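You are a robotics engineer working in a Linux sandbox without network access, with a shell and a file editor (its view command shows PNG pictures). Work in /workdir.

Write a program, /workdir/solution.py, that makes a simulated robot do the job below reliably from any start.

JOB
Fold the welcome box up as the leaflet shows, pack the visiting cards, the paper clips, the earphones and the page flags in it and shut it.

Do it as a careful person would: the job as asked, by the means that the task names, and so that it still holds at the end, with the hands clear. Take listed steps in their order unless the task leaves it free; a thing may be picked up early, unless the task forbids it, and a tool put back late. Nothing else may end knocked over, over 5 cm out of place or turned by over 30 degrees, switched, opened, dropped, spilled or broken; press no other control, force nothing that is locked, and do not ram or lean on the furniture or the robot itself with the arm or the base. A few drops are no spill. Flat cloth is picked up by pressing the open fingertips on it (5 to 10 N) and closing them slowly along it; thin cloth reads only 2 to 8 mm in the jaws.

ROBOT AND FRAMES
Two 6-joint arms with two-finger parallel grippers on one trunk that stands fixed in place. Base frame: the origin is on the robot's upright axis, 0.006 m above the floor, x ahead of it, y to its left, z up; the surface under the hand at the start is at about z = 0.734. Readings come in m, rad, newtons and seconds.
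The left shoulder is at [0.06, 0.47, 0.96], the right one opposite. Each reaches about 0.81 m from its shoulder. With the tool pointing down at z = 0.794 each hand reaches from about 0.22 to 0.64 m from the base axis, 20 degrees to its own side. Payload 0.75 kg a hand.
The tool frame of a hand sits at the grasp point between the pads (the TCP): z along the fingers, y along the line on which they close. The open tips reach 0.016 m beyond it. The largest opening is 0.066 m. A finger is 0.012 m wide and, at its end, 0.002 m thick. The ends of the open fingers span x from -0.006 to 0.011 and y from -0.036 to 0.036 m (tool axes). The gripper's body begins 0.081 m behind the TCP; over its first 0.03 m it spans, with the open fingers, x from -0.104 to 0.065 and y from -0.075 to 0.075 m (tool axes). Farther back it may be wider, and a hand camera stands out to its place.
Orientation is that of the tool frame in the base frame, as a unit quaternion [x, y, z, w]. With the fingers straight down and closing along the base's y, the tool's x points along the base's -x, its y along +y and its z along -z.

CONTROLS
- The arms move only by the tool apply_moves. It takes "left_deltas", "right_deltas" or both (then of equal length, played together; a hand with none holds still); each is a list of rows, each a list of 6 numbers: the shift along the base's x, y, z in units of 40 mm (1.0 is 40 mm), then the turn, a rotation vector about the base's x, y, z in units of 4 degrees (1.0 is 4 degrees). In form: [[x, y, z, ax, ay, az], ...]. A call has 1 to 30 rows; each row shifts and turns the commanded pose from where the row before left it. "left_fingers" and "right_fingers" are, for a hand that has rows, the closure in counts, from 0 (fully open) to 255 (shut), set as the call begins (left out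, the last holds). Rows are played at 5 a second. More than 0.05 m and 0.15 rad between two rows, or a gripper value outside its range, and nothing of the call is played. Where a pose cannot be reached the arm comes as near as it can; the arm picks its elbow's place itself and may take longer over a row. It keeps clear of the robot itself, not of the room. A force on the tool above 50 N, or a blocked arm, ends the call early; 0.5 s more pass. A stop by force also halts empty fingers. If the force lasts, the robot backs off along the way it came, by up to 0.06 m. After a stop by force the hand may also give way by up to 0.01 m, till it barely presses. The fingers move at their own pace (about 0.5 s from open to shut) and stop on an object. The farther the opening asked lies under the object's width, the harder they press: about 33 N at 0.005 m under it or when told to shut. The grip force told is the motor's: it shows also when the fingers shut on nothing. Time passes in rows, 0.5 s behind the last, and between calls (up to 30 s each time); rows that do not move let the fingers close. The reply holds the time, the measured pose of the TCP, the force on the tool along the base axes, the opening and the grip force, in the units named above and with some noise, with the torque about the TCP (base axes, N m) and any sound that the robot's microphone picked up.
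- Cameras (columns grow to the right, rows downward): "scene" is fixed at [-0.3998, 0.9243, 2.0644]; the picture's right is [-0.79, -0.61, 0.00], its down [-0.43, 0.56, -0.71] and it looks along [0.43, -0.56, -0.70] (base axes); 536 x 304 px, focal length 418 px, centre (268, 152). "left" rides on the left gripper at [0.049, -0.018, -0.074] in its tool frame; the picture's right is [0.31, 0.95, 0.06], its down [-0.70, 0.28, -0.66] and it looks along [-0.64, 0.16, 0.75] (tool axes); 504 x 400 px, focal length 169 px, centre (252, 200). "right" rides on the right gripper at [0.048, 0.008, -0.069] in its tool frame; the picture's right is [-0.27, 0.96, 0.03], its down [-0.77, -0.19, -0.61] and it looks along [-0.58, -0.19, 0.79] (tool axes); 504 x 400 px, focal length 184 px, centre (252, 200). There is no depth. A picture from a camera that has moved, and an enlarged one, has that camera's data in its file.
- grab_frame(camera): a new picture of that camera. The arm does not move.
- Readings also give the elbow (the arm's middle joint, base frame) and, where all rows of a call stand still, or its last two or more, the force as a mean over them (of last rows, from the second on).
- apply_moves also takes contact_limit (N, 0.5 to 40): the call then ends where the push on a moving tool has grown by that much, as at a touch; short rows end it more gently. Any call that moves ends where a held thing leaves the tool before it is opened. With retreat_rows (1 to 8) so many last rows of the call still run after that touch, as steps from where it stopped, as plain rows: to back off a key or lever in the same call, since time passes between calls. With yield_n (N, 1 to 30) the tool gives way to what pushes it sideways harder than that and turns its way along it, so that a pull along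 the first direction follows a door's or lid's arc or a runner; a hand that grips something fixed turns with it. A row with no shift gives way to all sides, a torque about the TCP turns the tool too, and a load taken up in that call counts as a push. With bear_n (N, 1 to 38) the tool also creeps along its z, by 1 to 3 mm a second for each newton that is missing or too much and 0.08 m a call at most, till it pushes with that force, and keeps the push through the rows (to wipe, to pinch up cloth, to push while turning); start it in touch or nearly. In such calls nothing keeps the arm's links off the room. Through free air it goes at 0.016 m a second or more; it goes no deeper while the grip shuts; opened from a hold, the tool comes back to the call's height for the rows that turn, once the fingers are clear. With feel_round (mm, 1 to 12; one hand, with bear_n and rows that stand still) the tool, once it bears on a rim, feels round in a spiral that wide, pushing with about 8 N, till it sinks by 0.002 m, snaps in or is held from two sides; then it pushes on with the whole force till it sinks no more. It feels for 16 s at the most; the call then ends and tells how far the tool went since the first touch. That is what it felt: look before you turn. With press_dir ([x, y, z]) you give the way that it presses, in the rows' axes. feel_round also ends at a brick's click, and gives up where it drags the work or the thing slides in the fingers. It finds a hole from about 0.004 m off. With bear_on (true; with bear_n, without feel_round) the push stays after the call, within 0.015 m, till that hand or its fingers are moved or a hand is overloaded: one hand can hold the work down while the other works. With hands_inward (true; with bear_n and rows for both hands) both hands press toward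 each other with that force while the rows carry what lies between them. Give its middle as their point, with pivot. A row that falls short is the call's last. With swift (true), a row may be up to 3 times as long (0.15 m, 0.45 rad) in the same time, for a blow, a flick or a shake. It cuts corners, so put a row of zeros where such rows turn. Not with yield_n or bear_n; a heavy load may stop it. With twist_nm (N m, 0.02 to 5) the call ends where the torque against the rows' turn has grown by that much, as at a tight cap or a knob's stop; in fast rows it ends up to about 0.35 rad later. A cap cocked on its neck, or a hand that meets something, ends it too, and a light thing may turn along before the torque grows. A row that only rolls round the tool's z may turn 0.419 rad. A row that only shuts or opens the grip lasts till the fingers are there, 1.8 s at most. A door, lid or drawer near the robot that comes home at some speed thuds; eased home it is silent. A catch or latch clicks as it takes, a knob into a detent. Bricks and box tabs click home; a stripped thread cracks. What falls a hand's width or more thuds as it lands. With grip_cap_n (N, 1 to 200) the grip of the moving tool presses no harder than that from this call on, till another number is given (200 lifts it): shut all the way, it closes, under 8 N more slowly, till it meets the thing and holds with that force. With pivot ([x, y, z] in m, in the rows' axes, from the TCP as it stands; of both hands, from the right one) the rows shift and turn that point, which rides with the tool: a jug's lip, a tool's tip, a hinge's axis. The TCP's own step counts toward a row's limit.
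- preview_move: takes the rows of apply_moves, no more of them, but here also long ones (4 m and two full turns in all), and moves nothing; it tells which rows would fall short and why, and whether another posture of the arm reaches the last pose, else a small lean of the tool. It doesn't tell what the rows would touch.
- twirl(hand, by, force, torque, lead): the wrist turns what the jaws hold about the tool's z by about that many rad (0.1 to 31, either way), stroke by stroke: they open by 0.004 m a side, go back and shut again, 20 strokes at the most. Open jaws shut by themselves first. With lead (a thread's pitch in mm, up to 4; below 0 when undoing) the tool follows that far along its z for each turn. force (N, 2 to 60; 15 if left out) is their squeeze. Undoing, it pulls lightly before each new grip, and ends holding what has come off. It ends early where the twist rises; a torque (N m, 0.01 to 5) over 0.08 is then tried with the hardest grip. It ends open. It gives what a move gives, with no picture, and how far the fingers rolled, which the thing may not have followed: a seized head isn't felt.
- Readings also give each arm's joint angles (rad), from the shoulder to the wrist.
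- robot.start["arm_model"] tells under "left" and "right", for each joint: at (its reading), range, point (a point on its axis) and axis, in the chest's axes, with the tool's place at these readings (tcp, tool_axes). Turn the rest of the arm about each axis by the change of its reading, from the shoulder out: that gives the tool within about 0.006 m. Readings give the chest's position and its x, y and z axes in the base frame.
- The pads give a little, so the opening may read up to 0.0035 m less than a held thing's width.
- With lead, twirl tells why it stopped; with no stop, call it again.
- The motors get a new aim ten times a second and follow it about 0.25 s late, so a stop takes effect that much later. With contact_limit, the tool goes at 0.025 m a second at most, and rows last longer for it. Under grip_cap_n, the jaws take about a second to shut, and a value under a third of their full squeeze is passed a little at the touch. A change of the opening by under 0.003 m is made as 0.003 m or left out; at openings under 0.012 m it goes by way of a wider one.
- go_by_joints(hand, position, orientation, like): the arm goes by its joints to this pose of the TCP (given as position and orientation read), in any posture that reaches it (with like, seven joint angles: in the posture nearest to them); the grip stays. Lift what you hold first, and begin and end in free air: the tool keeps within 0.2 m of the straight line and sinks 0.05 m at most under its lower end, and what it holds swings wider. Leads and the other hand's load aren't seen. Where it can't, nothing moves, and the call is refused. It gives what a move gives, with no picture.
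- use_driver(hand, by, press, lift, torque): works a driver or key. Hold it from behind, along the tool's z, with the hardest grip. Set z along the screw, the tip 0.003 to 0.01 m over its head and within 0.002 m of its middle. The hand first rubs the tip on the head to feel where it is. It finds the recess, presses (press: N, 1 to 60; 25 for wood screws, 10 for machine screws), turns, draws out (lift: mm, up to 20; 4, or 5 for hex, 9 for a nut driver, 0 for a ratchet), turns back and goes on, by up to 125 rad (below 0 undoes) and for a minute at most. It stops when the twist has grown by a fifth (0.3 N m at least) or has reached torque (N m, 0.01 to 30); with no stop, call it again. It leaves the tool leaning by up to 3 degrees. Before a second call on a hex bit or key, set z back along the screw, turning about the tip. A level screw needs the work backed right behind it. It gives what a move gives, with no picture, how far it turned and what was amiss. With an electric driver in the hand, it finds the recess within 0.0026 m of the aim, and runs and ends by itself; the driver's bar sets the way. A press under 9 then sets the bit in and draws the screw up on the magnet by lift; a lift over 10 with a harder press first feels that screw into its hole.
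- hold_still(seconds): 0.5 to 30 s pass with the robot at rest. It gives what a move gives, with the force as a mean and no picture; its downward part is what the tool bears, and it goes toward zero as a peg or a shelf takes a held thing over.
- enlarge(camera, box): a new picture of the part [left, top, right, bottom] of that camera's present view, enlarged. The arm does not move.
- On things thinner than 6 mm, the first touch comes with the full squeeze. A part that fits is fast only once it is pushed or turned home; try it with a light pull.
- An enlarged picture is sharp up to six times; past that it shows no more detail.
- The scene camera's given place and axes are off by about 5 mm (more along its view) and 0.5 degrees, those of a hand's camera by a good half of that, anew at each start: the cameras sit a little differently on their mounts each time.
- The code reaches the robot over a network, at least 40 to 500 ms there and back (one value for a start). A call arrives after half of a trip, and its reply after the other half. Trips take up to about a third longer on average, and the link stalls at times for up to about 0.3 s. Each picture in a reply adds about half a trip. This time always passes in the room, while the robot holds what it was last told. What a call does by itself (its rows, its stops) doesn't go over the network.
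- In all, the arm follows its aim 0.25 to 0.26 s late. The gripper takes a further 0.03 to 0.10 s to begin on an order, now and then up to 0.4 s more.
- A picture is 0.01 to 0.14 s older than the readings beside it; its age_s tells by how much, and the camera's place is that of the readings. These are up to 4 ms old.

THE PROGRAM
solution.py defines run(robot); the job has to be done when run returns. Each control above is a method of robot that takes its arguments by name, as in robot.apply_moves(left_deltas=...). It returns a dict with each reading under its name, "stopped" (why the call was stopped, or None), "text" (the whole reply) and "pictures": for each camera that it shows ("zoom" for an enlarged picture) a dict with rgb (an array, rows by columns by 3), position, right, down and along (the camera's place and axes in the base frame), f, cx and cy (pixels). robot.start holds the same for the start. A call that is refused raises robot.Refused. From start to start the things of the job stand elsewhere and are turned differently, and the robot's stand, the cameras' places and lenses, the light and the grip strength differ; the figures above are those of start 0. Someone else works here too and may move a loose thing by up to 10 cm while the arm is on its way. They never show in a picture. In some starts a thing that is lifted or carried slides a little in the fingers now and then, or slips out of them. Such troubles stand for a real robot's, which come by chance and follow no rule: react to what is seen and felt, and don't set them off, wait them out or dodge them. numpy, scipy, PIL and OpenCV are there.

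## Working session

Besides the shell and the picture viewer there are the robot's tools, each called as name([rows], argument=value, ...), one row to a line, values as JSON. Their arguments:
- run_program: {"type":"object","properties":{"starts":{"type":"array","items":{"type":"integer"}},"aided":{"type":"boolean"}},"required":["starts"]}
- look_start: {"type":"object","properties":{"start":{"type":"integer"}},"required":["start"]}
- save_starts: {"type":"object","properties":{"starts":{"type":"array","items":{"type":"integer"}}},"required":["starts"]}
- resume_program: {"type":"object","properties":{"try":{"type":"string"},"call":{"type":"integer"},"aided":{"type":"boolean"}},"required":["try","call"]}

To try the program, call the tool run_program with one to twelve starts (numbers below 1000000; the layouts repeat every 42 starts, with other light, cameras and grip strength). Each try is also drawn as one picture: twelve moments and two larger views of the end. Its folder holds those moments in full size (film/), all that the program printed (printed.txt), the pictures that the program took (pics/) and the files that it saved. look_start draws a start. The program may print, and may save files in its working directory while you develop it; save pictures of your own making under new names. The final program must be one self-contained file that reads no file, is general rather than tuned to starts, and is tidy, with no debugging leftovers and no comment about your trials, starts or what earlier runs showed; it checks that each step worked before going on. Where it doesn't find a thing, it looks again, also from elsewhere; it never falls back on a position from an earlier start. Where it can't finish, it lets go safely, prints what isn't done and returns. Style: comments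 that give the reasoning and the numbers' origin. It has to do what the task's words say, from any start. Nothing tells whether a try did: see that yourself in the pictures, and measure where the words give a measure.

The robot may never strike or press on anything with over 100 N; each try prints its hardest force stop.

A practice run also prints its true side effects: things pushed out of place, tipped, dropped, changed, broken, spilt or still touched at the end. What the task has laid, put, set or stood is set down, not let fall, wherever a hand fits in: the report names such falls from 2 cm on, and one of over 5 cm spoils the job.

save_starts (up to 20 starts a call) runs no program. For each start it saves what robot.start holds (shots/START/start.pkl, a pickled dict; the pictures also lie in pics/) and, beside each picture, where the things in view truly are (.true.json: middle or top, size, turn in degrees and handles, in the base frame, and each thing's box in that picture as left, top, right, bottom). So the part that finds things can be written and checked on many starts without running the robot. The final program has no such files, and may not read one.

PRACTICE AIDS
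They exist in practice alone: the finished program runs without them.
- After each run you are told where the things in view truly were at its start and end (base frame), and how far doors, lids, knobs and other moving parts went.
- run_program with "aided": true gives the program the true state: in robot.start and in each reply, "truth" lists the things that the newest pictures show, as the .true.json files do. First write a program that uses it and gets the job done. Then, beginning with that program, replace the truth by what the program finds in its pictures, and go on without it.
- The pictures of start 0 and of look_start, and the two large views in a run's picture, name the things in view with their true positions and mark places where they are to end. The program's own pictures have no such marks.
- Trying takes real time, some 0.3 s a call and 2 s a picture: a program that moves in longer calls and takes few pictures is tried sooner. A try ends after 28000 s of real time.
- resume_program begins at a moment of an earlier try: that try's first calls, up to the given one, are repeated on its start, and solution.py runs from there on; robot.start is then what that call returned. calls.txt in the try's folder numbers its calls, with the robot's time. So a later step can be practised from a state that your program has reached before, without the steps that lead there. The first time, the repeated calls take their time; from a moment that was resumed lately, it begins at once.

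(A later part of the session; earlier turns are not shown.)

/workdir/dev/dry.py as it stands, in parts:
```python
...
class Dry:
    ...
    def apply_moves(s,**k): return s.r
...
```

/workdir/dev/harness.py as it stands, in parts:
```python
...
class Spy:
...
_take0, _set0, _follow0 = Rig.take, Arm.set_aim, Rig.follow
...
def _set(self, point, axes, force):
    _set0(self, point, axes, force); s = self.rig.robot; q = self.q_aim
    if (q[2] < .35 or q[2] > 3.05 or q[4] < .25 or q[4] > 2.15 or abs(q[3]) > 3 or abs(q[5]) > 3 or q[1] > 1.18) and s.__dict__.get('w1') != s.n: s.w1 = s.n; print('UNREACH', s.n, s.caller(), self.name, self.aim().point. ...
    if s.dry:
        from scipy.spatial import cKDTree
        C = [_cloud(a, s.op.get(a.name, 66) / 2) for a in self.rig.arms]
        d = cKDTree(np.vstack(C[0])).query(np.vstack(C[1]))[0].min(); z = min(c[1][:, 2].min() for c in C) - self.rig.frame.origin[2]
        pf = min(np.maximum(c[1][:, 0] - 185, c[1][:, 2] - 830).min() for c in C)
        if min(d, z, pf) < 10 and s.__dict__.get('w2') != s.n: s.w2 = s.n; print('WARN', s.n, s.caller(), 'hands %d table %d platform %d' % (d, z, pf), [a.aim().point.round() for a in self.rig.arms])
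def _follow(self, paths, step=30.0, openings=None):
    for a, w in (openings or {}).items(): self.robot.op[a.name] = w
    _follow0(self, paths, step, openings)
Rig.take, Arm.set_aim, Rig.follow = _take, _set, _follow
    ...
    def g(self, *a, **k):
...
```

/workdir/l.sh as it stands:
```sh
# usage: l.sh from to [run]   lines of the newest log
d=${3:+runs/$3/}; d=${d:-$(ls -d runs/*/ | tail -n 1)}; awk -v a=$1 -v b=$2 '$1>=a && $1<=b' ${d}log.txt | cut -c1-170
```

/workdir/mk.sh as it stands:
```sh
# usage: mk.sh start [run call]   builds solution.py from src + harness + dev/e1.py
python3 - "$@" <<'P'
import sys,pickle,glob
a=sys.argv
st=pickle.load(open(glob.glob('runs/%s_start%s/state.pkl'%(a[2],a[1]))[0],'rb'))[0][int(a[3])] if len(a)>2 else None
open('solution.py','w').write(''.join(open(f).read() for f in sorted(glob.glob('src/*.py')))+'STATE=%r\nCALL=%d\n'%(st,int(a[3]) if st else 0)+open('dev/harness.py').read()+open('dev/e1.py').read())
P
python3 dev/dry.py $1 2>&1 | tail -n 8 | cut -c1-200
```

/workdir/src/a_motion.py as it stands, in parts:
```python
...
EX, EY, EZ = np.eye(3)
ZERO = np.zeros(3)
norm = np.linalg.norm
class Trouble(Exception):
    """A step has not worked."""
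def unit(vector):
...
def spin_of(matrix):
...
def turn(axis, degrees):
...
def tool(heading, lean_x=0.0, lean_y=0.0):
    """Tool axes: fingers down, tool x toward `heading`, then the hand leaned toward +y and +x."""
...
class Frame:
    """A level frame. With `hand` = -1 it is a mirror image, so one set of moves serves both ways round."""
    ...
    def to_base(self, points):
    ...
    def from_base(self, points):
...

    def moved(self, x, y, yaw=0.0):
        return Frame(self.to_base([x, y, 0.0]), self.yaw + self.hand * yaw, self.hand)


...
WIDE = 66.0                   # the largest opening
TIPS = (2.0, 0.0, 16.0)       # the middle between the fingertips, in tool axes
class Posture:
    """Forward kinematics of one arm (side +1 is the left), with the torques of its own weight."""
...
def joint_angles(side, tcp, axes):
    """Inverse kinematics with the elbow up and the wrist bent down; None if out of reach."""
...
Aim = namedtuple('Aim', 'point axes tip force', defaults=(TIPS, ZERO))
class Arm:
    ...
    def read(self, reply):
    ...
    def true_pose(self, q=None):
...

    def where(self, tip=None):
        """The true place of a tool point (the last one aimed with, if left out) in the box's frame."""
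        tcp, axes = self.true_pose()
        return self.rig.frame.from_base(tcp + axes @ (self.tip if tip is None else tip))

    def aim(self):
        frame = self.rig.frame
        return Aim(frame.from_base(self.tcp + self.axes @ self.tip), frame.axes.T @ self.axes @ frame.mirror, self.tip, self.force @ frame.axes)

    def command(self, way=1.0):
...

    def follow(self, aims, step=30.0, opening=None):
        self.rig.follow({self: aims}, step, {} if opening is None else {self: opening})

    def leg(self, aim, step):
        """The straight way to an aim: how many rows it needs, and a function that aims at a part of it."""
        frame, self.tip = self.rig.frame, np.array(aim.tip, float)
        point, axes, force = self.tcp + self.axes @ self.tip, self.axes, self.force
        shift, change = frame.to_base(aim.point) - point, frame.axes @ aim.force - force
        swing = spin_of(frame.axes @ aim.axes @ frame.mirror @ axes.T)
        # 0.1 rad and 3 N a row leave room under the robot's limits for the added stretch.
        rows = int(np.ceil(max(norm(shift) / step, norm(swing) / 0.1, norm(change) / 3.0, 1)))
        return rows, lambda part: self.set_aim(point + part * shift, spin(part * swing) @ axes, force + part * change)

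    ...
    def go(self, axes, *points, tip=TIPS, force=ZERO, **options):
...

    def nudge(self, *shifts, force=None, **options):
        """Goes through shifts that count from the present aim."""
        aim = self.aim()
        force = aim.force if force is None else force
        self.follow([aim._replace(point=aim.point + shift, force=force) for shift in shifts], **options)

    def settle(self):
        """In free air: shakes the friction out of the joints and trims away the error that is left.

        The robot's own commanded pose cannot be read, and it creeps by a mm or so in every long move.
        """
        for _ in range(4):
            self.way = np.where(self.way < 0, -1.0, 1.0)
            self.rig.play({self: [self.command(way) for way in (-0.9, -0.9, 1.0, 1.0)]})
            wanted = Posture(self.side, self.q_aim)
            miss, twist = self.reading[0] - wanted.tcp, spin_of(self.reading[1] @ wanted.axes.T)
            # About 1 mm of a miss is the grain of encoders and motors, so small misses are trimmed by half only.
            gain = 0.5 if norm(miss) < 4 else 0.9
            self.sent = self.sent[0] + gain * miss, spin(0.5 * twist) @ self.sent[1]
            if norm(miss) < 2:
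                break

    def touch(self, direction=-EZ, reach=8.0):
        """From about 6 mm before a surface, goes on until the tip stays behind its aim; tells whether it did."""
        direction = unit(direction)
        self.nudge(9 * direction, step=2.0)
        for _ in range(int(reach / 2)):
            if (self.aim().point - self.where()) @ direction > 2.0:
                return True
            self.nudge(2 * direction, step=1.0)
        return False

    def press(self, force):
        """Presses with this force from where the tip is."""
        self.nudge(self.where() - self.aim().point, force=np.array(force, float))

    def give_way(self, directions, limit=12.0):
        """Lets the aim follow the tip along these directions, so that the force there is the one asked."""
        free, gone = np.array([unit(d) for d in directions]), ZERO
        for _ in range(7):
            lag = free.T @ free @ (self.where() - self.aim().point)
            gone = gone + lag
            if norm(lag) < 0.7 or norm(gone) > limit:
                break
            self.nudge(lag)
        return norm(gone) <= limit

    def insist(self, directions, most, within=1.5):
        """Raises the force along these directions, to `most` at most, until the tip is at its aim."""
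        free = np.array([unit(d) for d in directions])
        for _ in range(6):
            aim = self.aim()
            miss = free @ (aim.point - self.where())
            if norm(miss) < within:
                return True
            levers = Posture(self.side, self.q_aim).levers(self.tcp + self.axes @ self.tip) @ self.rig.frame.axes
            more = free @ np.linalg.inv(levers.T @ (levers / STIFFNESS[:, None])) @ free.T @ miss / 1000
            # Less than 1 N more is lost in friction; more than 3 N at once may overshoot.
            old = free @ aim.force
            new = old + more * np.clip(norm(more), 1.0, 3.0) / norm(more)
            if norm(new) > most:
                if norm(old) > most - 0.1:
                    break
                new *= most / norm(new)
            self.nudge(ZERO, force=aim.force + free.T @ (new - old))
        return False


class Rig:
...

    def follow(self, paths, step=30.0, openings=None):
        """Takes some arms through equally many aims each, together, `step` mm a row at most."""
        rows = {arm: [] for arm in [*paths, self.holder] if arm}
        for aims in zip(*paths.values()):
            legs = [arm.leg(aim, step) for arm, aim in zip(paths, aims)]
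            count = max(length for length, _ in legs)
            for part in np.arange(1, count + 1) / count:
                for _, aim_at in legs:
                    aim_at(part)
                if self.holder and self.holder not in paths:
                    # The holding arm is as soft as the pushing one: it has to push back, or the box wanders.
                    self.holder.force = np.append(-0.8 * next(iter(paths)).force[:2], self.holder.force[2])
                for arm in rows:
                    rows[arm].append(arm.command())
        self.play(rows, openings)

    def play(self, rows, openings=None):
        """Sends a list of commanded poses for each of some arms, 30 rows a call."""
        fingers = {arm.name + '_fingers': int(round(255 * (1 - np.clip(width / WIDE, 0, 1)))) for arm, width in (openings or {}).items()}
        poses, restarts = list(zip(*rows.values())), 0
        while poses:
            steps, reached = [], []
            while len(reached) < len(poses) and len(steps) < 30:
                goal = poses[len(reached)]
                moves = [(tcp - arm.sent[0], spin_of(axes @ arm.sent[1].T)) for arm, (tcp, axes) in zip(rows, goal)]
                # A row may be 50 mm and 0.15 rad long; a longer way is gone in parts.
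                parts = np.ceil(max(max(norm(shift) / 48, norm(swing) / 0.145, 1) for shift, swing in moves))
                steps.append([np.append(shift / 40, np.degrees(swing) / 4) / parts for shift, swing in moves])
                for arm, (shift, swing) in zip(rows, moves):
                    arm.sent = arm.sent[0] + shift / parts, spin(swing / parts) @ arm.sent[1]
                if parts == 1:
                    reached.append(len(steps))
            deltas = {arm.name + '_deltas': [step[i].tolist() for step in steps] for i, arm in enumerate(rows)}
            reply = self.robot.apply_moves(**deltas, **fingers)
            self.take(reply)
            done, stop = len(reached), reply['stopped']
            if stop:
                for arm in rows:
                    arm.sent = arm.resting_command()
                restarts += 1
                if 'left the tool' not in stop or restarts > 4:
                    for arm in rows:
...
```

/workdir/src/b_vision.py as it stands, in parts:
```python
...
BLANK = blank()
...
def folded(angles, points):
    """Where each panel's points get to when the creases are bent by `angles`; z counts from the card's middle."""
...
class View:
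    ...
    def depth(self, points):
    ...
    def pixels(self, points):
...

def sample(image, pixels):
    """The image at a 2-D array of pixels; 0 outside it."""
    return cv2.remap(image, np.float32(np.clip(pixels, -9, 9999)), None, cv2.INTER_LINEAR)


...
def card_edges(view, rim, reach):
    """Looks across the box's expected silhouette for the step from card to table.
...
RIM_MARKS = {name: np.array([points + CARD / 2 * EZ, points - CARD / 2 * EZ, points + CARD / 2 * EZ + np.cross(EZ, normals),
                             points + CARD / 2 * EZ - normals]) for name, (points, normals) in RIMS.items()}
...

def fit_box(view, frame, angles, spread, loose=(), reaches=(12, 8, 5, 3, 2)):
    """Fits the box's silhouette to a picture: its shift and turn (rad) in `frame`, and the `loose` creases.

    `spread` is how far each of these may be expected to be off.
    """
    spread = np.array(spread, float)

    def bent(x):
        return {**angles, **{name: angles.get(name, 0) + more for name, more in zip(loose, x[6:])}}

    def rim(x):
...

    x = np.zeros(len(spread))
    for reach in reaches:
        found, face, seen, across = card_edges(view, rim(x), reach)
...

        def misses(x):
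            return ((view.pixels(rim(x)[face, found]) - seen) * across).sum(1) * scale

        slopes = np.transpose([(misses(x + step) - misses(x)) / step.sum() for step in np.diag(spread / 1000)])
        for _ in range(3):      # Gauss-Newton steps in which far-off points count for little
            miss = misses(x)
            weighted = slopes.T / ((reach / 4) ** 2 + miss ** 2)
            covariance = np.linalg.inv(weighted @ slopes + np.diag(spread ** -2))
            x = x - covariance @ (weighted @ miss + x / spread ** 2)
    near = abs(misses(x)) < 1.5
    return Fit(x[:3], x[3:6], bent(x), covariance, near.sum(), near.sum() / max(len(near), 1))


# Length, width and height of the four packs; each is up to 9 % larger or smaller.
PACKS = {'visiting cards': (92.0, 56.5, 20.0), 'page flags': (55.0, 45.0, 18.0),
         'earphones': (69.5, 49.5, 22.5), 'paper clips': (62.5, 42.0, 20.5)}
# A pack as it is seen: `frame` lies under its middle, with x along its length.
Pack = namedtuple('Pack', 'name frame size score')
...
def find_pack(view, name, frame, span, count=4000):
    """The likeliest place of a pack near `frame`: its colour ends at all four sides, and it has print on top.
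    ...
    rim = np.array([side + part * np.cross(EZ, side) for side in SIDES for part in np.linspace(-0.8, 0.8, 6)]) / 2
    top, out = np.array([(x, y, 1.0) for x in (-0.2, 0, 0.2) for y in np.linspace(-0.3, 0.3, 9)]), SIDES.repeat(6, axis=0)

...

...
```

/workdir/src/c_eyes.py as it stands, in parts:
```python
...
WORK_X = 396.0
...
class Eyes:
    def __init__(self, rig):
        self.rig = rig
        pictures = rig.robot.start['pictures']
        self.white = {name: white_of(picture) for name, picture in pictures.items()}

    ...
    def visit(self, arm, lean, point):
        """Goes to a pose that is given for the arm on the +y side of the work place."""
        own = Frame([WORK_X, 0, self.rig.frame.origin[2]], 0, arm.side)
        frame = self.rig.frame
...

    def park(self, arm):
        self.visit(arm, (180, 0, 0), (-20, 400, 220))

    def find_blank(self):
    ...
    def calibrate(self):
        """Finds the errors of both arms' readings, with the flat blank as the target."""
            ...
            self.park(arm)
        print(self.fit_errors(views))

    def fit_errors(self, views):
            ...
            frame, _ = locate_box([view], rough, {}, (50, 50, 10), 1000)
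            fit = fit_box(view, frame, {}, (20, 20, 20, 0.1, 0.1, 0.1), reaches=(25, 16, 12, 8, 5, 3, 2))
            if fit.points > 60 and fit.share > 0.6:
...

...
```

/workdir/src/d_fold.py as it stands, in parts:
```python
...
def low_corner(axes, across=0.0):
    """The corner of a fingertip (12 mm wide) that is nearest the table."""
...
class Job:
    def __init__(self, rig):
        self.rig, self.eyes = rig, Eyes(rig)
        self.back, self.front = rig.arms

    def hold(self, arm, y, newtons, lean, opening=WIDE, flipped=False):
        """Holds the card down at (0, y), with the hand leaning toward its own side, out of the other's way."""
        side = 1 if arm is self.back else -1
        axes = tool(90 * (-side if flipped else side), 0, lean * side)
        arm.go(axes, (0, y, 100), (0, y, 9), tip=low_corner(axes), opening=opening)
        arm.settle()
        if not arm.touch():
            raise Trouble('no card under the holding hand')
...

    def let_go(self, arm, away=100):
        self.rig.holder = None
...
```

```bash
cd /workdir && python3 - <<'P'
t=open('src/a_motion.py').read()
def rep(a,b):
    global t
    assert a in t,a
    t=t.replace(a,b)
rep("""    def moved(self, x, y, yaw=0.0):""","""    def tool_to_base(self, axes):
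        return self.axes @ axes @ self.mirror

    def moved(self, x, y, yaw=0.0):""")
rep("""    def where(self, tip=None):
        \"\"\"The true place of a tool point (the last one aimed with, if left out) in the box's frame.\"\"\"
        tcp, axes = self.true_pose()
        return self.rig.frame.from_base(tcp + axes @ (self.tip if tip is None else tip))
""","""    def where(self):
        \"\"\"The true place, in the box's frame, of the tool point that was last aimed with.\"\"\"
        tcp, axes = self.true_pose()
        return self.rig.frame.from_base(tcp + axes @ self.tip)

    def lag(self):
        return self.aim().point - self.where()
""")
rep("""        return Aim(frame.from_base(self.tcp + self.axes @ self.tip), frame.axes.T @ self.axes @ frame.mirror, self.tip, self.force @ frame.axes)""",
"""        return Aim(frame.from_base(self.tcp + self.axes @ self.tip), frame.axes.T @ self.axes @ frame.mirror,
                   frame.mirror @ self.tip, self.force @ frame.axes)""")
rep("""    def follow(self, aims, step=30.0, opening=None):
        self.rig.follow({self: aims}, step, {} if opening is None else {self: opening})

    def leg(self, aim, step):""","""    def follow(self, aims, step=30.0, opening=None, **options):
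        self.rig.follow({self: aims}, step, {} if opening is None else {self: opening}, **options)

    def leg(self, aim, step, frame):""")
rep("        frame, self.tip = self.rig.frame, np.array(aim.tip, float)\n","        self.tip = frame.mirror @ aim.tip\n")
rep("spin_of(frame.axes @ aim.axes @ frame.mirror @ axes.T)","spin_of(frame.tool_to_base(aim.axes) @ axes.T)")
rep("""    def nudge(self,""","""    def swing(self, axes, point, tip=TIPS, frame=None, opening=None):
        \"\"\"Goes through free air with all joints turning evenly, so that the wrist turns the way that it can.\"\"\"
        frame = frame or self.rig.frame
        axes, tip = frame.tool_to_base(axes), frame.mirror @ tip
        goal = joint_angles(self.side, frame.to_base(point) - axes @ tip, axes)
        if goal is None:
            raise Trouble('the %s arm cannot reach that far' % self.name)
        postures = [Posture(self.side, q) for q in np.linspace(joint_angles(self.side, self.tcp, self.axes), goal, 5)[[1, 2, 3, 4, 4, 4]]]
        self.follow([Aim(posture.tcp + posture.axes @ tip, posture.axes, tip) for posture in postures], 45, opening, frame=Frame())

    def nudge(self,""")
rep("(self.aim().point - self.where()) @ direction > 2.0","self.lag() @ direction > 2.0")
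rep("self.nudge(self.where() - self.aim().point, force=","self.nudge(-self.lag(), force=")
rep("lag = free.T @ free @ (self.where() - self.aim().point)","lag = -free.T @ free @ self.lag()")
rep("miss = free @ (aim.point - self.where())","miss = free @ self.lag()")
rep("    def settle(self):","    def settle(self, within=2.0):");rep("if norm(miss) < 2:\n                break","if norm(miss) < within:\n                break")
rep("def follow(self, paths, step=30.0, openings=None):","def follow(self, paths, step=30.0, openings=None, frame=None, **options):")
rep("arm.leg(aim, step) for","arm.leg(aim, step, frame or self.frame) for")
rep("self.play(rows, openings)","self.play(rows, openings, **options)")
rep("def play(self, rows, openings=None):","def play(self, rows, openings=None, **options):")
rep("apply_moves(**deltas, **fingers)","apply_moves(**deltas, **fingers, **options)")
open('src/a_motion.py','w').write(t)

t=open('dev/harness.py').read()
rep("def _follow(self, paths, step=30.0, openings=None):","def _follow(self, paths, step=30.0, openings=None, **k):");rep("_follow0(self, paths, step, openings)","_follow0(self, paths, step, openings, **k)")
open('dev/harness.py','w').write(t)

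t=open('src/b_vision.py').read()
rep("# Length, width and height of the four packs; each is up to 9 % larger or smaller.","# The four packs' sizes along and across the jaws, and their heights; each is up to 9 % larger or smaller.")
rep("(55.0, 45.0, 18.0)","(45.0, 55.0, 18.0)");rep(", with x along its length.",".")
rep("for x in (-0.2, 0, 0.2) for y in np.linspace(-0.3, 0.3, 9)","for x in np.linspace(-0.25, 0.25, 6) for y in np.linspace(-0.25, 0.25, 6)")
rep("""

def sample(image""","""
    def table(self):
        \"\"\"1 where the picture shows bare table: grey, light and even.\"\"\"
        colour = np.log(cv2.GaussianBlur(self.colour, (0, 0), 1.5))
        steps = cv2.morphologyEx(colour[..., 1], cv2.MORPH_GRADIENT, np.ones((5, 5)))
        return np.float32((np.ptp(colour, axis=2) < 0.15) & (colour[..., 1] > -0.75) & (steps < 0.08))


def sample(image""")
open('src/b_vision.py','w').write(t)

t=open('src/c_eyes.py').read()
a=t.index("        own = Frame([WORK_X");b=t.index("    def park")
t=t[:a]+"        arm.swing(tool(*lean), point, frame=Frame([WORK_X, 0, self.rig.frame.origin[2]], 0, arm.side), opening=WIDE)\n\n"+t[b:]
rep("        self.rig = rig\n","        self.rig, self.angles = rig, {}\n")
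rep("print(self.fit_errors(views))","print(self.fit_errors(views).max())")
open('src/c_eyes.py','w').write(t)
P
cat > src/e_pack.py <<'E'


# ======================================================================== packing

# The hand as boxes in tool axes, from the pictures: the fingers' middle, their rail and the two cameras.
BULK = np.array([[(-20, -20, -35), (23, 20, -25)], [(-18, -75, -98), (20, 75, -72)],
                 [(38, -30, -105), (72, 30, -65)], [(-112, -23, -135), (-36, 23, -95)]])
# The hand may lean about the line on which its jaws close: the pack stays level.
GRIPS = [tool(heading, lean) for heading in (0, 180) for lean in range(-24, 25, 6)]
PADS, PAD_HEIGHT = (2.0, 0.0, 10.0), 12 * EZ      # the fingertips end 6 mm over the table


def discomfort(arm, frame, axes, obstacles):
    """How badly a grip at `frame` suits an arm; from about 1 on, a joint is at its end or the hand touches something."""
    axes = frame.axes @ axes
    tcp = frame.to_base(PAD_HEIGHT) - axes @ PADS
    q = joint_angles(arm.side, tcp + 40 * EZ, axes)
    if q is None:
        return 99.0
    # The robot's platform ends at x = 185, 80 mm over the table. The leaflet slopes back from x = 570 or
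    # farther, and no pack lies more than 50 mm behind its foot.
    x, y, z = frame.origin
    room = [(185, 80), *[(max(570, x - 50) + 0.73 * up, up) for up in (90, 120, 150)]]
    points = (np.vstack([obstacles, [(ahead, y + aside, z + up) for ahead, up in room for aside in range(-120, 121, 20)]]) - tcp) @ axes
    gap = np.maximum(BULK[:, None, 0] - points, points - BULK[:, None, 1]).max(2).min()
    excess = np.array([(1.0 - q[2]) / 0.5, (0.7 - q[4]) / 0.4, (abs(q[3]) - 2.0) / 0.9, (abs(q[5]) - 2.5) / 0.4, (20 - gap) / 25]).clip(0)
    return (excess ** 2 + excess ** 6).sum() / 2 + axes[2, 0] ** 2


class Packer:
    def __init__(self, rig, eyes):
        self.rig, self.eyes, self.views, self.guesses = rig, eyes, [], {}

    def survey(self, names, across=350):
        """Looks over the table on both sides, and lists for each pack where it may be, the likeliest place first."""
        self.views = []
        for arm in self.rig.arms:
            for ahead in (140, 40, -60):
                self.eyes.visit(arm, (180, -8 * (ahead > 0), 0.1 * (350 - across)), (ahead, across, 250))
                self.views.append(self.eyes.view(arm))
            self.eyes.park(arm)
        for name in names:
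            seen = [find_pack(view, name, Frame([view.place[0] + 110, across * view.arm.side, self.rig.frame.origin[2]]), (170, 260, 90), 15000)
                    for view in self.views]
            self.guesses[name] = sorted([pack for pack in seen if pack.score > 0.3], key=lambda pack: -pack.score)

    def plan(self, pack, goals):
        """The arm, the grip and the goal (either way round) that suit best, after their discomfort."""
        box = self.rig.frame.to_base(folded(self.eyes.angles, RIM_MARKS)[0, ::3])
        options = []
        for arm in self.rig.arms:
            for axes in GRIPS:
                taking = discomfort(arm, pack.frame, axes, box)
                options += [(taking + discomfort(arm, goal, axes, box), arm, axes, goal)
                            for either in goals if taking < 4 for goal in (either, either.moved(0, 0, 180))]
        return min(options, key=lambda option: option[0], default=(99.0, None, None, None))

    def take(self, name, goals):
        """Picks a pack up; gives the arm, its grip and the goal that it has chosen."""
        sweeps = [350, 120, 420]
        for _ in range(12):
            if not self.guesses[name]:
                if not sweeps:
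                    break
                self.survey([name], sweeps.pop(0))
                continue
            guess = self.guesses[name].pop(0)
            cost, arm, axes, goal = self.plan(guess, goals)
            if cost > 4:
                continue
            for other in self.rig.arms:
                if other is not arm and abs(other.tcp[1]) < 300:
                    self.eyes.park(other)
            # The pack may have been moved meanwhile, so the last look is taken from just above it.
            arm.swing(axes, PAD_HEIGHT - 150 * axes[:, 2], PADS, guess.frame, WIDE)
            arm.swing(axes, PAD_HEIGHT - 85 * axes[:, 2], PADS, guess.frame)
            view = self.eyes.view(arm)
            pack = find_pack(view, name, guess.frame, (20, 20, 20), 1000)
            if pack.score < 0.45:
                pack = find_pack(view, name, guess.frame, (130, 130, 90), 12000)
            elif self.grasp(arm, pack, axes):
                self.guesses[name] = [pack]
                return arm, axes, goal
            if pack.score > 0.35:
                self.guesses[name].insert(0, pack)
            arm.nudge(65 * EZ)
        raise Trouble('the %s could not be picked up' % name)

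    def grasp(self, arm, pack, axes):
        arm.go(axes, PAD_HEIGHT + 28 * EZ, tip=PADS, frame=pack.frame, opening=pack.size[1] + 16)
        arm.settle(1.2)
        arm.nudge(-28 * EZ, step=5)
        if arm.lag()[2] > -6:       # else a finger stands on the pack
            arm.nudge(*[ZERO] * 6, opening=0, grip_cap_n=12)
            if abs(arm.opening - pack.size[1]) < 6:
                return True
        arm.nudge(ZERO, ZERO, ZERO, 80 * EZ, opening=WIDE, grip_cap_n=200)
        return False

    def move(self, name, goals, way_in=None):
        """Carries a pack to one of some goals and sets it down. A pack that slips out is fetched again."""
        for _ in range(5):
            arm, axes, goal = self.take(name, goals)
            pack = self.guesses[name][0]
            first, *rest = way_in(arm, goal) if way_in else [goal.origin + 42 * EZ]
            arm.nudge(42 * EZ, step=10)
            if arm.opening > pack.size[1] - 8:
                arm.nudge((first[2] - pack.frame.origin[2] - 42) * EZ)
                arm.swing(axes, PAD_HEIGHT + goal.from_base(first), PADS, goal)
            if arm.opening > pack.size[1] - 8:
                for point in rest:
                    arm.go(axes, PAD_HEIGHT + goal.from_base(point), tip=PADS, frame=goal, step=15)
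                arm.settle(1.2)
                arm.go(axes, PAD_HEIGHT - 2 * EZ, tip=PADS, frame=goal, step=5)
            arrived = arm.opening > pack.size[1] - 8
            arm.nudge(ZERO, ZERO, ZERO, opening=max(arm.opening, pack.size[1]) + 5, grip_cap_n=200)
            arm.nudge(25 * EZ, step=5)
            arm.nudge(max(first[2] - arm.tcp[2], 80) * EZ)
            if arrived:
                self.guesses[name] = [pack._replace(frame=goal)]
                return arm
        raise Trouble('the %s kept slipping out of the fingers' % name)

    def clear(self, zones):
        """Sets aside every pack that lies in one of these convex zones of the table."""
        def gap(frame, size):
            corners = frame.to_base([(x, y, 0) * size / 2 for x in (-1, 0, 1) for y in (-1, 0, 1)])
            return -max(cv2.pointPolygonTest(zone, corner[:2], True) for zone in zones for corner in corners)

        for _ in range(8):
            self.survey(PACKS)
            in_the_way = [found[0] for found in self.guesses.values() if found and gap(found[0].frame, found[0].size) < 25]
            if not in_the_way:
                return
            pack = in_the_way[0]
            side, masks = np.sign(pack.frame.origin[1]), [view.table() for view in self.views]
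            # Bare table under the pack and under the open fingers beside it.
            patch = np.array([(x, y, 0) for x in np.linspace(-0.5, 0.5, 15) for y in np.linspace(-0.5, 0.5, 15)]) * (pack.size + [30, 40, 0])
            spots = []
            for spot in (Frame([x, side * y, pack.frame.origin[2]], yaw) for x in range(340, 621, 20) for y in range(290, 431, 20) for yaw in (0, 90)):
                bare = np.max([sample(mask, view.pixels(spot.to_base(patch))[None]) for view, mask in zip(self.views, masks)], axis=0).mean()
                spots.append((20 * (1 - bare) + max(40 - gap(spot, pack.size), 0) / 8 + norm(spot.origin - pack.frame.origin) / 1000, spot))
            spots.sort(key=lambda spot: spot[0])
            self.eyes.park(self.move(pack.name, [spot for cost, spot in spots[:8] if cost < spots[0][0] + 0.3]))
E
python3 - <<'P'
t=open('/workdir/src/d_fold.py').read()
t=t.replace("""    def let_go(self, arm""","""    def zones(self):
        \"\"\"The parts of the table that the blank passes over on its way to the work place.\"\"\"
        frames = self.rig.frame, self.home
        return [cv2.convexHull(np.float32([frame.to_base(panel.outline)[:, :2] for frame in frames]).reshape(-1, 2)) for panel in BLANK.values()]

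    def drag(self):
        \"\"\"Slides the flat blank to the work place under both hands.\"\"\"
        rig, spots = self.rig, {self.back: 200.0, self.front: -110.0}
        for _ in range(5):
            shift, yaw = rig.frame.from_base(self.home.origin), (self.home.yaw - rig.frame.yaw) * rig.frame.hand
            if norm(shift) < 8 and abs(yaw) < 2:
                return
            axes = {arm: tool(180, 0, 12 * np.sign(y)) for arm, y in spots.items()}
            tips = {arm: (2.0, 0.0, 16.0) for arm in spots}
            for arm, y in spots.items():
                arm.swing(axes[arm], (0, y, 80), tips[arm], opening=0)
                arm.nudge(-71 * EZ)
                arm.settle()
                arm.touch()
                arm.press(-6 * EZ)
            paths = {}
            for arm in spots:
                start = arm.where()
                points = [part * shift + turn(EZ, part * yaw) @ start for part in np.linspace(0, 1, 5)]
                paths[arm] = [Aim(point, turn(EZ, part * yaw) @ axes[arm], tips[arm], 3 * unit(points[-1] - start) - 6 * EZ)
                              for point, part in zip(points, np.linspace(0, 1, 5))]
            rig.follow(paths, 8)
            rig.frame = self.home
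            for arm in spots:
                arm.nudge(ZERO, force=ZERO)
            for arm in spots:
                arm.nudge(20 * EZ, 150 * EZ, opening=WIDE)
            self.track()
        raise Trouble('the blank could not be slid to the work place')

    def let_go(self, arm""")
t=t.replace("""        self.rig, self.eyes = rig, Eyes(rig)
        self.back, self.front = rig.arms
""","""        self.rig, self.eyes = rig, Eyes(rig)
        self.packer = Packer(rig, self.eyes)

    def look(self):
        self.eyes.find_blank()
        self.eyes.calibrate()
        frame = self.rig.frame
        self.back, self.front = self.rig.arms[::frame.hand]
        self.home = Frame([WORK_X, 0, frame.origin[2]], 0, frame.hand)
""")
open('/workdir/src/d_fold.py','w').write(t)
t=open('/workdir/src/c_eyes.py').read()
t+='''
    def track(self, arms, loose=(), spread=15.0):
        """Finds where the box has crept to, and how far the `loose` creases are bent, with these hands' cameras."""
        views = [self.view(arm) for arm in arms]
        fit = fit_box(views, self.rig.frame, self.angles, [8, 8, 0.5, 0.002, 0.002, 0.05] + [spread] * len(loose), loose)
        self.rig.frame, self.angles = self.rig.frame.moved(*fit.shift[:2], np.degrees(fit.swing[2])), fit.angles
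        return fit
'''
t=t.replace("fit_box(view, frame, {}","fit_box([view], frame, {}")
open('/workdir/src/c_eyes.py','w').write(t)
t=open('/workdir/src/b_vision.py').read()
a=t.index("    x = np.zeros(len(spread))\n");b=t.index("        slopes = np.transpose")
t=t[:a]+'''    def misses(x):
        """How far each edge point that was found lies from the silhouette, in mm."""
        marks = rim(x)
        return np.concatenate([((view.pixels(marks[face, found]) - seen) * across).sum(1) * view.depth(marks[0, found]) / view.focal
                               for view, (found, face, seen, across) in zip(views, edges)])

    x = np.zeros(len(spread))
    for reach in reaches:
        edges = [card_edges(view, rim(x), reach) for view in views]
'''+t[b:]
t=t.replace("def fit_box(view, frame","def fit_box(views, frame").replace("silhouette to a picture","silhouette to some pictures")
open('/workdir/src/b_vision.py','w').write(t)
P
cat > dev/e1.py <<'E'
def _track(job):
    f = job.eyes.track(job.rig.arms); g = job.rig.robot.frame(); print('track', f.points, '%.2f' % f.share, job.rig.frame.origin[:2], '%.1f' % job.rig.frame.yaw, 'true', g.origin[:2], '%.1f' % g.yaw)
Job.track = _track
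def experiment(job):
    job.look(); job.packer.clear(job.zones()); job.drag()
E
sh mk.sh 14; python3 dev/t2.py 050_start10
```

```text
    self.eyes.park(self.move(pack.name, [spot for cost, spot in spots[:8] if cost < spots[0][0] + 0.3]))
                   ~~~~~~~~~^^^^^^^^^^^^^^^^^^^^^^^^^^^^^^^^^^^^^^^^^^^^^^^^^^^^^^^^^^^^^^^^^^^^^^^^^^^
  File "/workdir/solution.py", line 1035, in move
    arm, axes, goal = self.take(name, goals)
                      ~~~~~~~~~^^^^^^^^^^^^^
  File "/workdir/solution.py", line 1019, in take
    raise Trouble('the %s could not be picked up' % name)
solution.Trouble: the visiting cards could not be picked up
050_start10 [0.6 0.6 0.9 0.6 0.6 0.5 1.5 1.5 0.8 0.9 0.2 0.6 0.8 1.6 0.6 0.5 0.2 1.2 0.6 0.5] 9s [-5.4  3.2  0.9] 0.3
[ -5.4   1.2   3.7 -25.3  53.3  -3.7] [0.8 2.9] [ 0.7 -2.5  0.6] [ 1.  -1.3 -1.5  2.6 -5.7  0.1]
[  5.9  -0.8   2.1 -16.8  21.9  52.6] [-2.   1.8] [-0.7  2.5 -0.6] [ 0.3  2.8 -0.8  0.3  2.7  0.2]
```

run_program(starts=[14], aided=true)

```text
start 14: the program crashed; ended at 358 s after 214 calls; force stops 0; side effects: none; picture: runs/051_start14/film.png
truly, at the start (base frame, m): welcome box middle [0.467, -0.094, 0.733], turned 6.0 degrees; visiting cards middle [0.56, 0.254, 0.741], turned 11.0 degrees; welcome box inside top [0.467, -0.092, 0.735], turned 6.0 degrees; paper clips middle [0.581, -0.438, 0.742], turned 133.0 degrees; earphones middle [0.361, 0.302, 0.744], turned -68.0 degrees; page flags middle [0.589, -0.322, 0.74], turned 60.0 degrees; welcome box left lid wing middle [0.343, 0.104, 0.733], turned to 0.0 degrees (shut 90.0, open 0.0); welcome box lid middle [0.444, 0.112, 0.733], turned to 0.0 degrees (shut 90.0, open 0.0); welcome box left back ear middle [0.345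, -0.001, 0.733], turned to 0.0 degrees (shut 90.0, open 0.0); welcome box lid flap middle [0.433, 0.208, 0.733], turned to 0.0 degrees (shut 90.0, open 0.0); welcome box back wall middle [0.455, 0.011, 0.733], turned to -0.0 degrees (shut 90.0, open 0.0); welcome box left front ear middle [0.368, -0.213, 0.733], turned to -0.0 degrees (shut 90.0, open 0.0); welcome box inner wall middle [0.485, -0.255, 0.733], turned to 0.0 degrees (shut 90.0, open 0.0); welcome box wall top middle [0.481, -0.227, 0.733], turned to -0.0 degrees (shut 90.0, open 0.0); welcome box front wall middle [0.478, -0.2, 0.733], turned to -0.0 degrees (shut 90.0, open 0.0); welcome box right lid wing middle [0.544, 0.126, 0.733], turned to 0.0 degrees (shut 90.0, open 0.0)
truly, at the end (base frame, m): welcome box middle [0.451, -0.074, 0.733], turned 5.0 degrees; visiting cards middle [0.541, 0.373, 0.741], turned 90.0 degrees; welcome box inside top [0.451, -0.072, 0.735], turned 5.0 degrees; paper clips middle [0.581, -0.438, 0.742], turned 133.0 degrees; earphones middle [0.398, 0.411, 0.744], turned 1.0 degrees; page flags middle [0.589, -0.322, 0.74], turned 60.0 degrees; welcome box lid flap middle [0.425, 0.229, 0.733], turned to -0.0 degrees (shut 90.0, open 0.0); welcome box left side middle [0.34, -0.083, 0.733], turned to 0.0 degrees (shut 90.0, open 0.0); welcome box lid middle [0.433, 0.133, 0.733], turned to 0.0 degrees (shut 90.0, open 0.0); welcome box left front ear middle [0.35, -0.19, 0.733], turned to 0.0 degrees (shut 90.0, open 0.0); welcome box front wall middle [0.46, -0.18, 0.733], turned to 0.0 degrees (shut 90.0, open 0.0); welcome box left lid wing middle [0.333, 0.127, 0.733], turned to 0.1 degrees (shut 90.0, open 0.0); welcome box wall top middle [0.462, -0.207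, 0.733], turned to 0.0 degrees (shut 90.0, open 0.0); welcome box inner wall middle [0.465, -0.235, 0.733], turned to 0.0 degrees (shut 90.0, open 0.0); welcome box right lid wing middle [0.534, 0.145, 0.733], turned to 0.1 degrees (shut 90.0, open 0.0); welcome box left back ear middle [0.331, 0.022, 0.733], turned to 0.0 degrees (shut 90.0, open 0.0)
truly, parts that move: welcome box left lid wing turns from 90 (shut) to 0 (open) degrees: 0 at the start, 0 to 0.1 on the way, 0.1 at the end; welcome box lid turns from 90 (shut) to 0 (open) degrees: 0 at the start, 0 to 0 on the way, 0 at the end; welcome box left back ear turns from 90 (shut) to 0 (open) degrees: 0 at the start, 0 to 0 on the way, 0 at the end; welcome box lid flap turns from 90 (shut) to 0 (open) degrees: 0 at the start, 0 to 0 on the way, -0 at the end; welcome box back wall turns from 90 (shut) to 0 (open) degrees: -0 at the start, -0 to -0 on the way, 0 at the end; welcome box left front ear turns from 90 (shut) to 0 (open) degrees: -0 at the start, -0 to -0 on the way, 0 at the end; welcome box inner wall turns from 90 (shut) to 0 (open) degrees: 0 at the start, 0 to 0 on the way, 0 at the end; welcome box wall top turns from 90 (shut) to 0 (open) degrees: -0 at the start, -0 to -0 on the way, 0 at the end
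0.843745781970366
track 18 0.50 [405.4 -12.7] 2.6 true [456. -79.] 5.7
track 16 0.41 [403.9 -11.1] 2.3 true [454. -77.] 5.1
track 19 0.50 [402.8 -11.2] 2.2 true [453. -77.] 5.1
track 17 0.42 [401.9  -8.1] 1.9 true [452. -75.] 5.1
track 15 0.38 [401.2  -7.3] 1.8 true [451. -74.] 5.1
Traceback (most recent call last):
  File "solution.py", line 1202, in run
    try: experiment(job)
         ~~~~~~~~~~^^^^^
  File "solution.py", line 1210, in experiment
    job.look(); job.packer.clear(job.zones()); job.drag()
                                               ~~~~~~~~^^
  File "solution.py", line 809, in drag
    raise Trouble('the blank could not be slid to the work place')
<run_path>.Trouble: the blank could not be slid to the work place
```

```bash
cd /workdir && grep -v "view\|visit" runs/051_start14/log.txt | awk '$1<165' | cut -c1-120 | sed -n '1,17p;33,60p'
```

```text
62 move.take L 98,330,157.2 e-2,-1,-2 F7,-6,-1 w66.0  
63 move.take L 113,333,93.0 e-1,1,-2 F-1,1,-2  
65 take.grasp L 130,337,38.5 e1,2,-1 F7,-5,-2 w66.0  
66 grasp.settle L 130,337,37.2 e0,2,-3 F6,-3,-1  
67 grasp.settle L 129,335,37.4 e-1,0,-3 F7,-4,-2  
68 grasp.settle L 129,336,38.4 e-1,1,-2 F6,-3,0  
69 grasp.settle L 130,335,39.9 e0,0,-0 F6,-3,-2  
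70 take.grasp L 130,336,13.4 e0,1,1 F3,-2,-2  
71 take.grasp L 131,336,12.2 e1,0,0 F-1,1,-1 w54.0  
72 clear.move L 130,336,52.4 e0,1,-2 F-1,1,6  
73 clear.move L 130,336,52.4 e0,1,-2 F-1,2,5  
74 clear.move L 124,454,53.4 e0,0,-1 F-8,4,5  
75 move.settle L 124,455,53.9 e0,0,-0 F-9,4,5  
76 clear.move L 124,454,12.0 e0,0,2 F4,-1,-4  
77 clear.move L 124,453,12.0 e0,-1,2 F-2,0,0 w59.0  
78 clear.move L 123,455,35.2 e-1,0,0 F-2,1,3  
79 clear.move L 125,455,116.6 e1,1,2 F0,0,4  
111 clear.move L -12,510,114.3 e-1,0,-1 F0,0,3  
127 experiment.drag L -3,198,78.8 e-3,-2,-1 F5,-7,-1 w0.0  
128 experiment.drag L -3,199,8.3 e-3,-1,-1 F-1,1,-3  
129 drag.settle L -2,201,6.3 e-2,1,-3 F-2,2,-2  
130 drag.settle L -2,200,7.2 e-2,0,-2 F-2,1,-1  
131 drag.settle L 1,200,8.6 e1,0,-0 F-2,1,-2  
132 drag.touch L -1,199,2.6 e-1,-1,3 F5,-7,-4  
133 drag.press L 0,198,2.8 e1,0,0 f0,0,-6 F-5,5,3  
134 experiment.drag R -2,-110,78.6 e-2,0,-1 F7,4,-1 w0.0  
135 experiment.drag R -1,-109,8.1 e-1,1,-1 F-1,0,-2  
136 drag.settle R -3,-110,5.2 e-3,0,-4 F3,1,-3  
137 drag.settle R 1,-110,8.1 e1,0,-1 F0,0,-2  
138 drag.touch R 3,-110,2.9 e3,0,3 F5,3,-5  
139 drag.press R 3,-110,2.6 e0,0,-0 f0,0,-6 F8,3,-7  
140 experiment.drag L -40,302,2.6 e-2,2,-0 f-1,3,-6 F-5,6,-1 R -76,-1,3.2 e-8,7,1 f-2,2,-6 F-3,-2,1  box-8,19,-1 
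141 experiment.drag L 0,200,3.9 e1,2,1 F-3,2,3  box60,-77,6 
142 experiment.drag R -3,-105,3.1 e-6,5,0 F1,-2,3  
143 experiment.drag L 1,199,153.5 e2,1,1 F0,1,3 w65.8  
144 experiment.drag R 2,-105,153.0 e-1,5,0 F0,1,4 w66.0  box60,-79,6 
147 experiment.drag L 1,200,82.0 e1,0,2 F-1,0,-3 w0.0  box48,-68,3 
148 experiment.drag L 0,200,11.5 e0,0,2 F-1,1,-2  
149 drag.settle L 0,200,10.1 e0,0,1 F1,-1,-2  
150 drag.touch L 0,200,2.5 e0,0,2 F5,-4,-5  
151 drag.press L -1,200,2.5 e-1,0,0 f0,0,-6 F-2,1,1  
152 experiment.drag R 2,-110,79.4 e2,0,-1 F1,0,-2 w0.0  
153 experiment.drag R 3,-110,10.5 e3,0,1 F-2,-2,-2  
154 drag.settle R 2,-110,9.6 e2,0,1 F1,-1,-3  
155 drag.touch R 1,-110,2.9 e1,0,3 F6,5,-6  
```

```bash
cd /workdir && grep "drag L.* R " runs/051_start14/log.txt | cut -c1-150; cat > dev/e1.py <<'E'
def experiment(job):
    rig = job.rig
    for N in (10, 16, 22):
        d = np.array([-16., 22, 0]); P = {}
        for a in rig.arms:
            m = a.aim(); P[a] = [m._replace(point=a.where() + k * d, force=0.5 * N * unit(d) * k - N * EZ) for k in (0, 1)]
        rig.follow(P, 4); job.track()
E
sh mk.sh 14 051 139
```

```text
140 experiment.drag L -40,302,2.6 e-2,2,-0 f-1,3,-6 F-5,6,-1 R -76,-1,3.2 e-8,7,1 f-2,2,-6 F-3,-2,1  box-8,19,-1 
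157 experiment.drag L -3,215,2.5 e-1,1,0 f0,3,-6 F-4,7,-0 R -12,-101,2.9 e1,-2,-0 f-2,2,-6 F-8,-1,-2  box47,-66,3 
174 experiment.drag L -2,214,2.7 e-1,2,0 f0,3,-6 F-4,6,-1 R -15,-103,2.9 e-2,-2,-0 f-2,2,-6 F-6,-1,-1  box46,-67,3 
191 experiment.drag L -2,214,2.5 e-2,2,-0 f0,3,-6 F-4,6,1 R -11,-101,2.9 e-1,-1,0 f-2,2,-6 F-7,-3,-0  box47,-67,3 
208 experiment.drag L -2,212,2.4 e-1,2,-0 f0,3,-6 F-3,6,-1 R -11,-105,2.9 e-1,-3,0 f-2,2,-6 F-7,-2,-1  box47,-68,3 
dry ok
```

resume_program(try="051_start14", call=139, aided=true)

```text
start 14: the program ran to its end; ended at 261 s after 3 calls; force stops 0; side effects: welcome is still touched; welcome lid is still touched; picture: runs/052_start14/film.png
truly, at the start (base frame, m): welcome box middle [0.467, -0.094, 0.733], turned 6.0 degrees; visiting cards middle [0.56, 0.254, 0.741], turned 11.0 degrees; welcome box inside top [0.467, -0.092, 0.735], turned 6.0 degrees; paper clips middle [0.581, -0.438, 0.742], turned 133.0 degrees; earphones middle [0.361, 0.302, 0.744], turned -68.0 degrees; page flags middle [0.589, -0.322, 0.74], turned 60.0 degrees; welcome box left lid wing middle [0.343, 0.104, 0.733], turned to 0.0 degrees (shut 90.0, open 0.0); welcome box lid middle [0.444, 0.112, 0.733], turned to 0.0 degrees (shut 90.0, open 0.0); welcome box left back ear middle [0.345, -0.001, 0.733], turned to 0.0 degrees (shut 90.0, open 0.0); welcome box lid flap middle [0.433, 0.208, 0.733], turned to 0.0 degrees (shut 90.0, open 0.0); welcome box back wall middle [0.455, 0.011, 0.733], turned to -0.0 degrees (shut 90.0, open 0.0); welcome box left front ear middle [0.368, -0.213, 0.733], turned to -0.0 degrees (shut 90.0, open 0.0); welcome box inner wall middle [0.485, -0.255, 0.733], turned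 to 0.0 degrees (shut 90.0, open 0.0); welcome box wall top middle [0.481, -0.227, 0.733], turned to -0.0 degrees (shut 90.0, open 0.0); welcome box front wall middle [0.478, -0.2, 0.733], turned to -0.0 degrees (shut 90.0, open 0.0); welcome box right lid wing middle [0.544, 0.126, 0.733], turned to 0.0 degrees (shut 90.0, open 0.0)
truly, at the end (base frame, m): welcome box middle [0.462, -0.09, 0.733], turned 6.0 degrees; visiting cards middle [0.541, 0.373, 0.741], turned 90.0 degrees; welcome box inside top [0.462, -0.089, 0.735], turned 6.0 degrees; paper clips middle [0.581, -0.438, 0.742], turned 133.0 degrees; earphones middle [0.398, 0.411, 0.744], turned 1.0 degrees; page flags middle [0.589, -0.322, 0.74], turned 60.0 degrees; welcome box lid flap middle [0.429, 0.212, 0.733], turned to 0.1 degrees (shut 90.0, open 0.0); welcome box front wall middle [0.474, -0.196, 0.733], turned to 0.0 degrees (shut 90.0, open 0.0); welcome box left front ear middle [0.364, -0.209, 0.733], turned to 0.0 degrees (shut 90.0, open 0.0); welcome box left lid wing middle [0.339, 0.108, 0.733], turned to 0.1 degrees (shut 90.0, open 0.0); welcome box left side middle [0.352, -0.102, 0.733], turned to 0.0 degrees (shut 90.0, open 0.0); welcome box wall top middle [0.477, -0.224, 0.733], turned to 0.1 degrees (shut 90.0, open 0.0); welcome box lid middle [0.44, 0.116, 0.733], turned to -0.0 degrees (shut 90.0, open 0.0); welcome box inner wall middle [0.48, -0.251, 0.733], turned to 0.0 degrees (shut 90.0, open 0.0); welcome box right front ear middle [0.585, -0.185, 0.733], turned to 0.0 degrees (shut 90.0, open 0.0); welcome box back wall middle [0.451, 0.015, 0.733], turned to 0.0 degrees (shut 90.0, open 0.0)
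truly, parts that move: welcome box left lid wing turns from 90 (shut) to 0 (open) degrees: 0 at the start, 0 to 0.1 on the way, 0.1 at the end; welcome box lid turns from 90 (shut) to 0 (open) degrees: 0 at the start, 0 to 0 on the way, -0 at the end; welcome box left back ear turns from 90 (shut) to 0 (open) degrees: 0 at the start, 0 to 0 on the way, 0 at the end; welcome box lid flap turns from 90 (shut) to 0 (open) degrees: 0 at the start, 0 to 0.1 on the way, 0.1 at the end; welcome box back wall turns from 90 (shut) to 0 (open) degrees: -0 at the start, -0 to -0 on the way, 0 at the end; welcome box left front ear turns from 90 (shut) to 0 (open) degrees: -0 at the start, -0 to -0 on the way, 0 at the end; welcome box inner wall turns from 90 (shut) to 0 (open) degrees: 0 at the start, 0 to 0 on the way, 0 at the end; welcome box wall top turns from 90 (shut) to 0 (open) degrees: -0 at the start, -0 to 0.1 on the way, 0.1 at the end
```

```bash
cd /workdir && sh l.sh 139 150
```

```text
140 run.experiment L -21,225,2.2 e-5,5,-1 f-3,4,-10 F-6,8,-4 R -15,-89,3.0 e-1,-2,0 f-3,4,-10 F-8,1,-4  box-1,3,0 
141 run.experiment L -42,251,2.2 e-6,7,0 f-5,6,-16 F-6,9,-10 R -35,-73,2.9 e-4,-2,-0 f-5,6,-16 F-6,5,-9  box-2,1,0 
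142 run.experiment L -66,281,2.2 e-10,9,-0 f-6,9,-22 F-9,11,-15 R -54,-55,3.1 e-6,-2,0 f-6,9,-22 F-6,6,-12  box-1,1,0 
```

```bash
cd /workdir && cat > dev/e1.py <<'E'
def experiment(job):
    rig = job.rig
    for lean, w in ((12, 66), (12, 0), (35, 66), (35, 0), (-25, 66)):
        for a in rig.arms: a.nudge(ZERO, 60 * EZ, force=ZERO)
        a = job.front; axes = tool(-90 * np.sign(lean), 0, -abs(lean))
        a.swing(axes, (0, -60, 60), low_corner(axes), opening=w); a.nudge(-51 * EZ); a.settle(); a.touch(); a.press(-10 * EZ)
        for N, d in ((10, 15), (18, -15)):
            d = d * EY; m = a.aim(); a.follow([m._replace(point=a.where() + k * d, force=0.5 * N * unit(d) * k - N * EZ) for k in (0, 1)], 4); job.track()
        rig.arms = (a,)
    rig.arms = job.back, job.front
E
sed -i 's/C = \[_cloud(a, s.op.get(a.name, 66) \/ 2) for a in self.rig.arms\]/C = [_cloud(a, s.op.get(a.name, 66) \/ 2) for a in self.rig.arms]\n        if len(C) < 2: return/' dev/harness.py; sh mk.sh 14 051 139
```

```text
dry ok
```

resume_program(try="051_start14", call=139, aided=true)

```text
start 14: the program ran to its end; ended at 334 s after 43 calls; force stops 0; side effects: welcome is still touched; picture: runs/053_start14/film.png
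truly, at the start (base frame, m): welcome box middle [0.467, -0.094, 0.733], turned 6.0 degrees; visiting cards middle [0.56, 0.254, 0.741], turned 11.0 degrees; welcome box inside top [0.467, -0.092, 0.735], turned 6.0 degrees; paper clips middle [0.581, -0.438, 0.742], turned 133.0 degrees; earphones middle [0.361, 0.302, 0.744], turned -68.0 degrees; page flags middle [0.589, -0.322, 0.74], turned 60.0 degrees; welcome box left lid wing middle [0.343, 0.104, 0.733], turned to 0.0 degrees (shut 90.0, open 0.0); welcome box lid middle [0.444, 0.112, 0.733], turned to 0.0 degrees (shut 90.0, open 0.0); welcome box left back ear middle [0.345, -0.001, 0.733], turned to 0.0 degrees (shut 90.0, open 0.0); welcome box lid flap middle [0.433, 0.208, 0.733], turned to 0.0 degrees (shut 90.0, open 0.0); welcome box back wall middle [0.455, 0.011, 0.733], turned to -0.0 degrees (shut 90.0, open 0.0); welcome box left front ear middle [0.368, -0.213, 0.733], turned to -0.0 degrees (shut 90.0, open 0.0); welcome box inner wall middle [0.485, -0.255, 0.733], turned to 0.0 degrees (shut 90.0, open 0.0); welcome box wall top middle [0.481, -0.227, 0.733], turned to -0.0 degrees (shut 90.0, open 0.0); welcome box front wall middle [0.478, -0.2, 0.733], turned to -0.0 degrees (shut 90.0, open 0.0); welcome box right lid wing middle [0.544, 0.126, 0.733], turned to 0.0 degrees (shut 90.0, open 0.0)
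truly, at the end (base frame, m): welcome box middle [0.467, -0.101, 0.733], turned 6.0 degrees; visiting cards middle [0.541, 0.373, 0.741], turned 90.0 degrees; welcome box inside top [0.467, -0.099, 0.735], turned 6.0 degrees; paper clips middle [0.581, -0.438, 0.742], turned 133.0 degrees; earphones middle [0.398, 0.411, 0.744], turned 1.0 degrees; page flags middle [0.589, -0.322, 0.74], turned 60.0 degrees; welcome box front wall middle [0.478, -0.206, 0.733], turned to 0.0 degrees (shut 90.0, open 0.0); welcome box wall top middle [0.481, -0.234, 0.733], turned to 0.0 degrees (shut 90.0, open 0.0); welcome box lid middle [0.445, 0.105, 0.733], turned to -0.0 degrees (shut 90.0, open 0.0); welcome box inner wall middle [0.484, -0.261, 0.733], turned to -0.0 degrees (shut 90.0, open 0.0); welcome box right front ear middle [0.588, -0.196, 0.733], turned to 0.0 degrees (shut 90.0, open 0.0); welcome box left front ear middle [0.367, -0.219, 0.733], turned to 0.0 degrees (shut 90.0, open 0.0); welcome box lid flap middle [0.435, 0.201, 0.733], turned to 0.0 degrees (shut 90.0, open 0.0); welcome box right lid wing middle [0.545, 0.119, 0.733], turned to 0.0 degrees (shut 90.0, open 0.0); welcome box back wall middle [0.456, 0.005, 0.733], turned to 0.0 degrees (shut 90.0, open 0.0); welcome box right side middle [0.577, -0.089, 0.733], turned to 0.0 degrees (shut 90.0, open 0.0)
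truly, parts that move: welcome box left lid wing turns from 90 (shut) to 0 (open) degrees: 0 at the start, 0 to 0 on the way, 0 at the end; welcome box lid turns from 90 (shut) to 0 (open) degrees: 0 at the start, 0 to 0 on the way, -0 at the end; welcome box left back ear turns from 90 (shut) to 0 (open) degrees: 0 at the start, 0 to 0 on the way, 0 at the end; welcome box lid flap turns from 90 (shut) to 0 (open) degrees: 0 at the start, 0 to 0 on the way, 0 at the end; welcome box back wall turns from 90 (shut) to 0 (open) degrees: -0 at the start, -0 to -0 on the way, 0 at the end; welcome box left front ear turns from 90 (shut) to 0 (open) degrees: -0 at the start, -0 to -0 on the way, 0 at the end; welcome box inner wall turns from 90 (shut) to 0 (open) degrees: 0 at the start, 0 to 0 on the way, -0 at the end; welcome box wall top turns from 90 (shut) to 0 (open) degrees: -0 at the start, -0 to -0 on the way, 0 at the end
```

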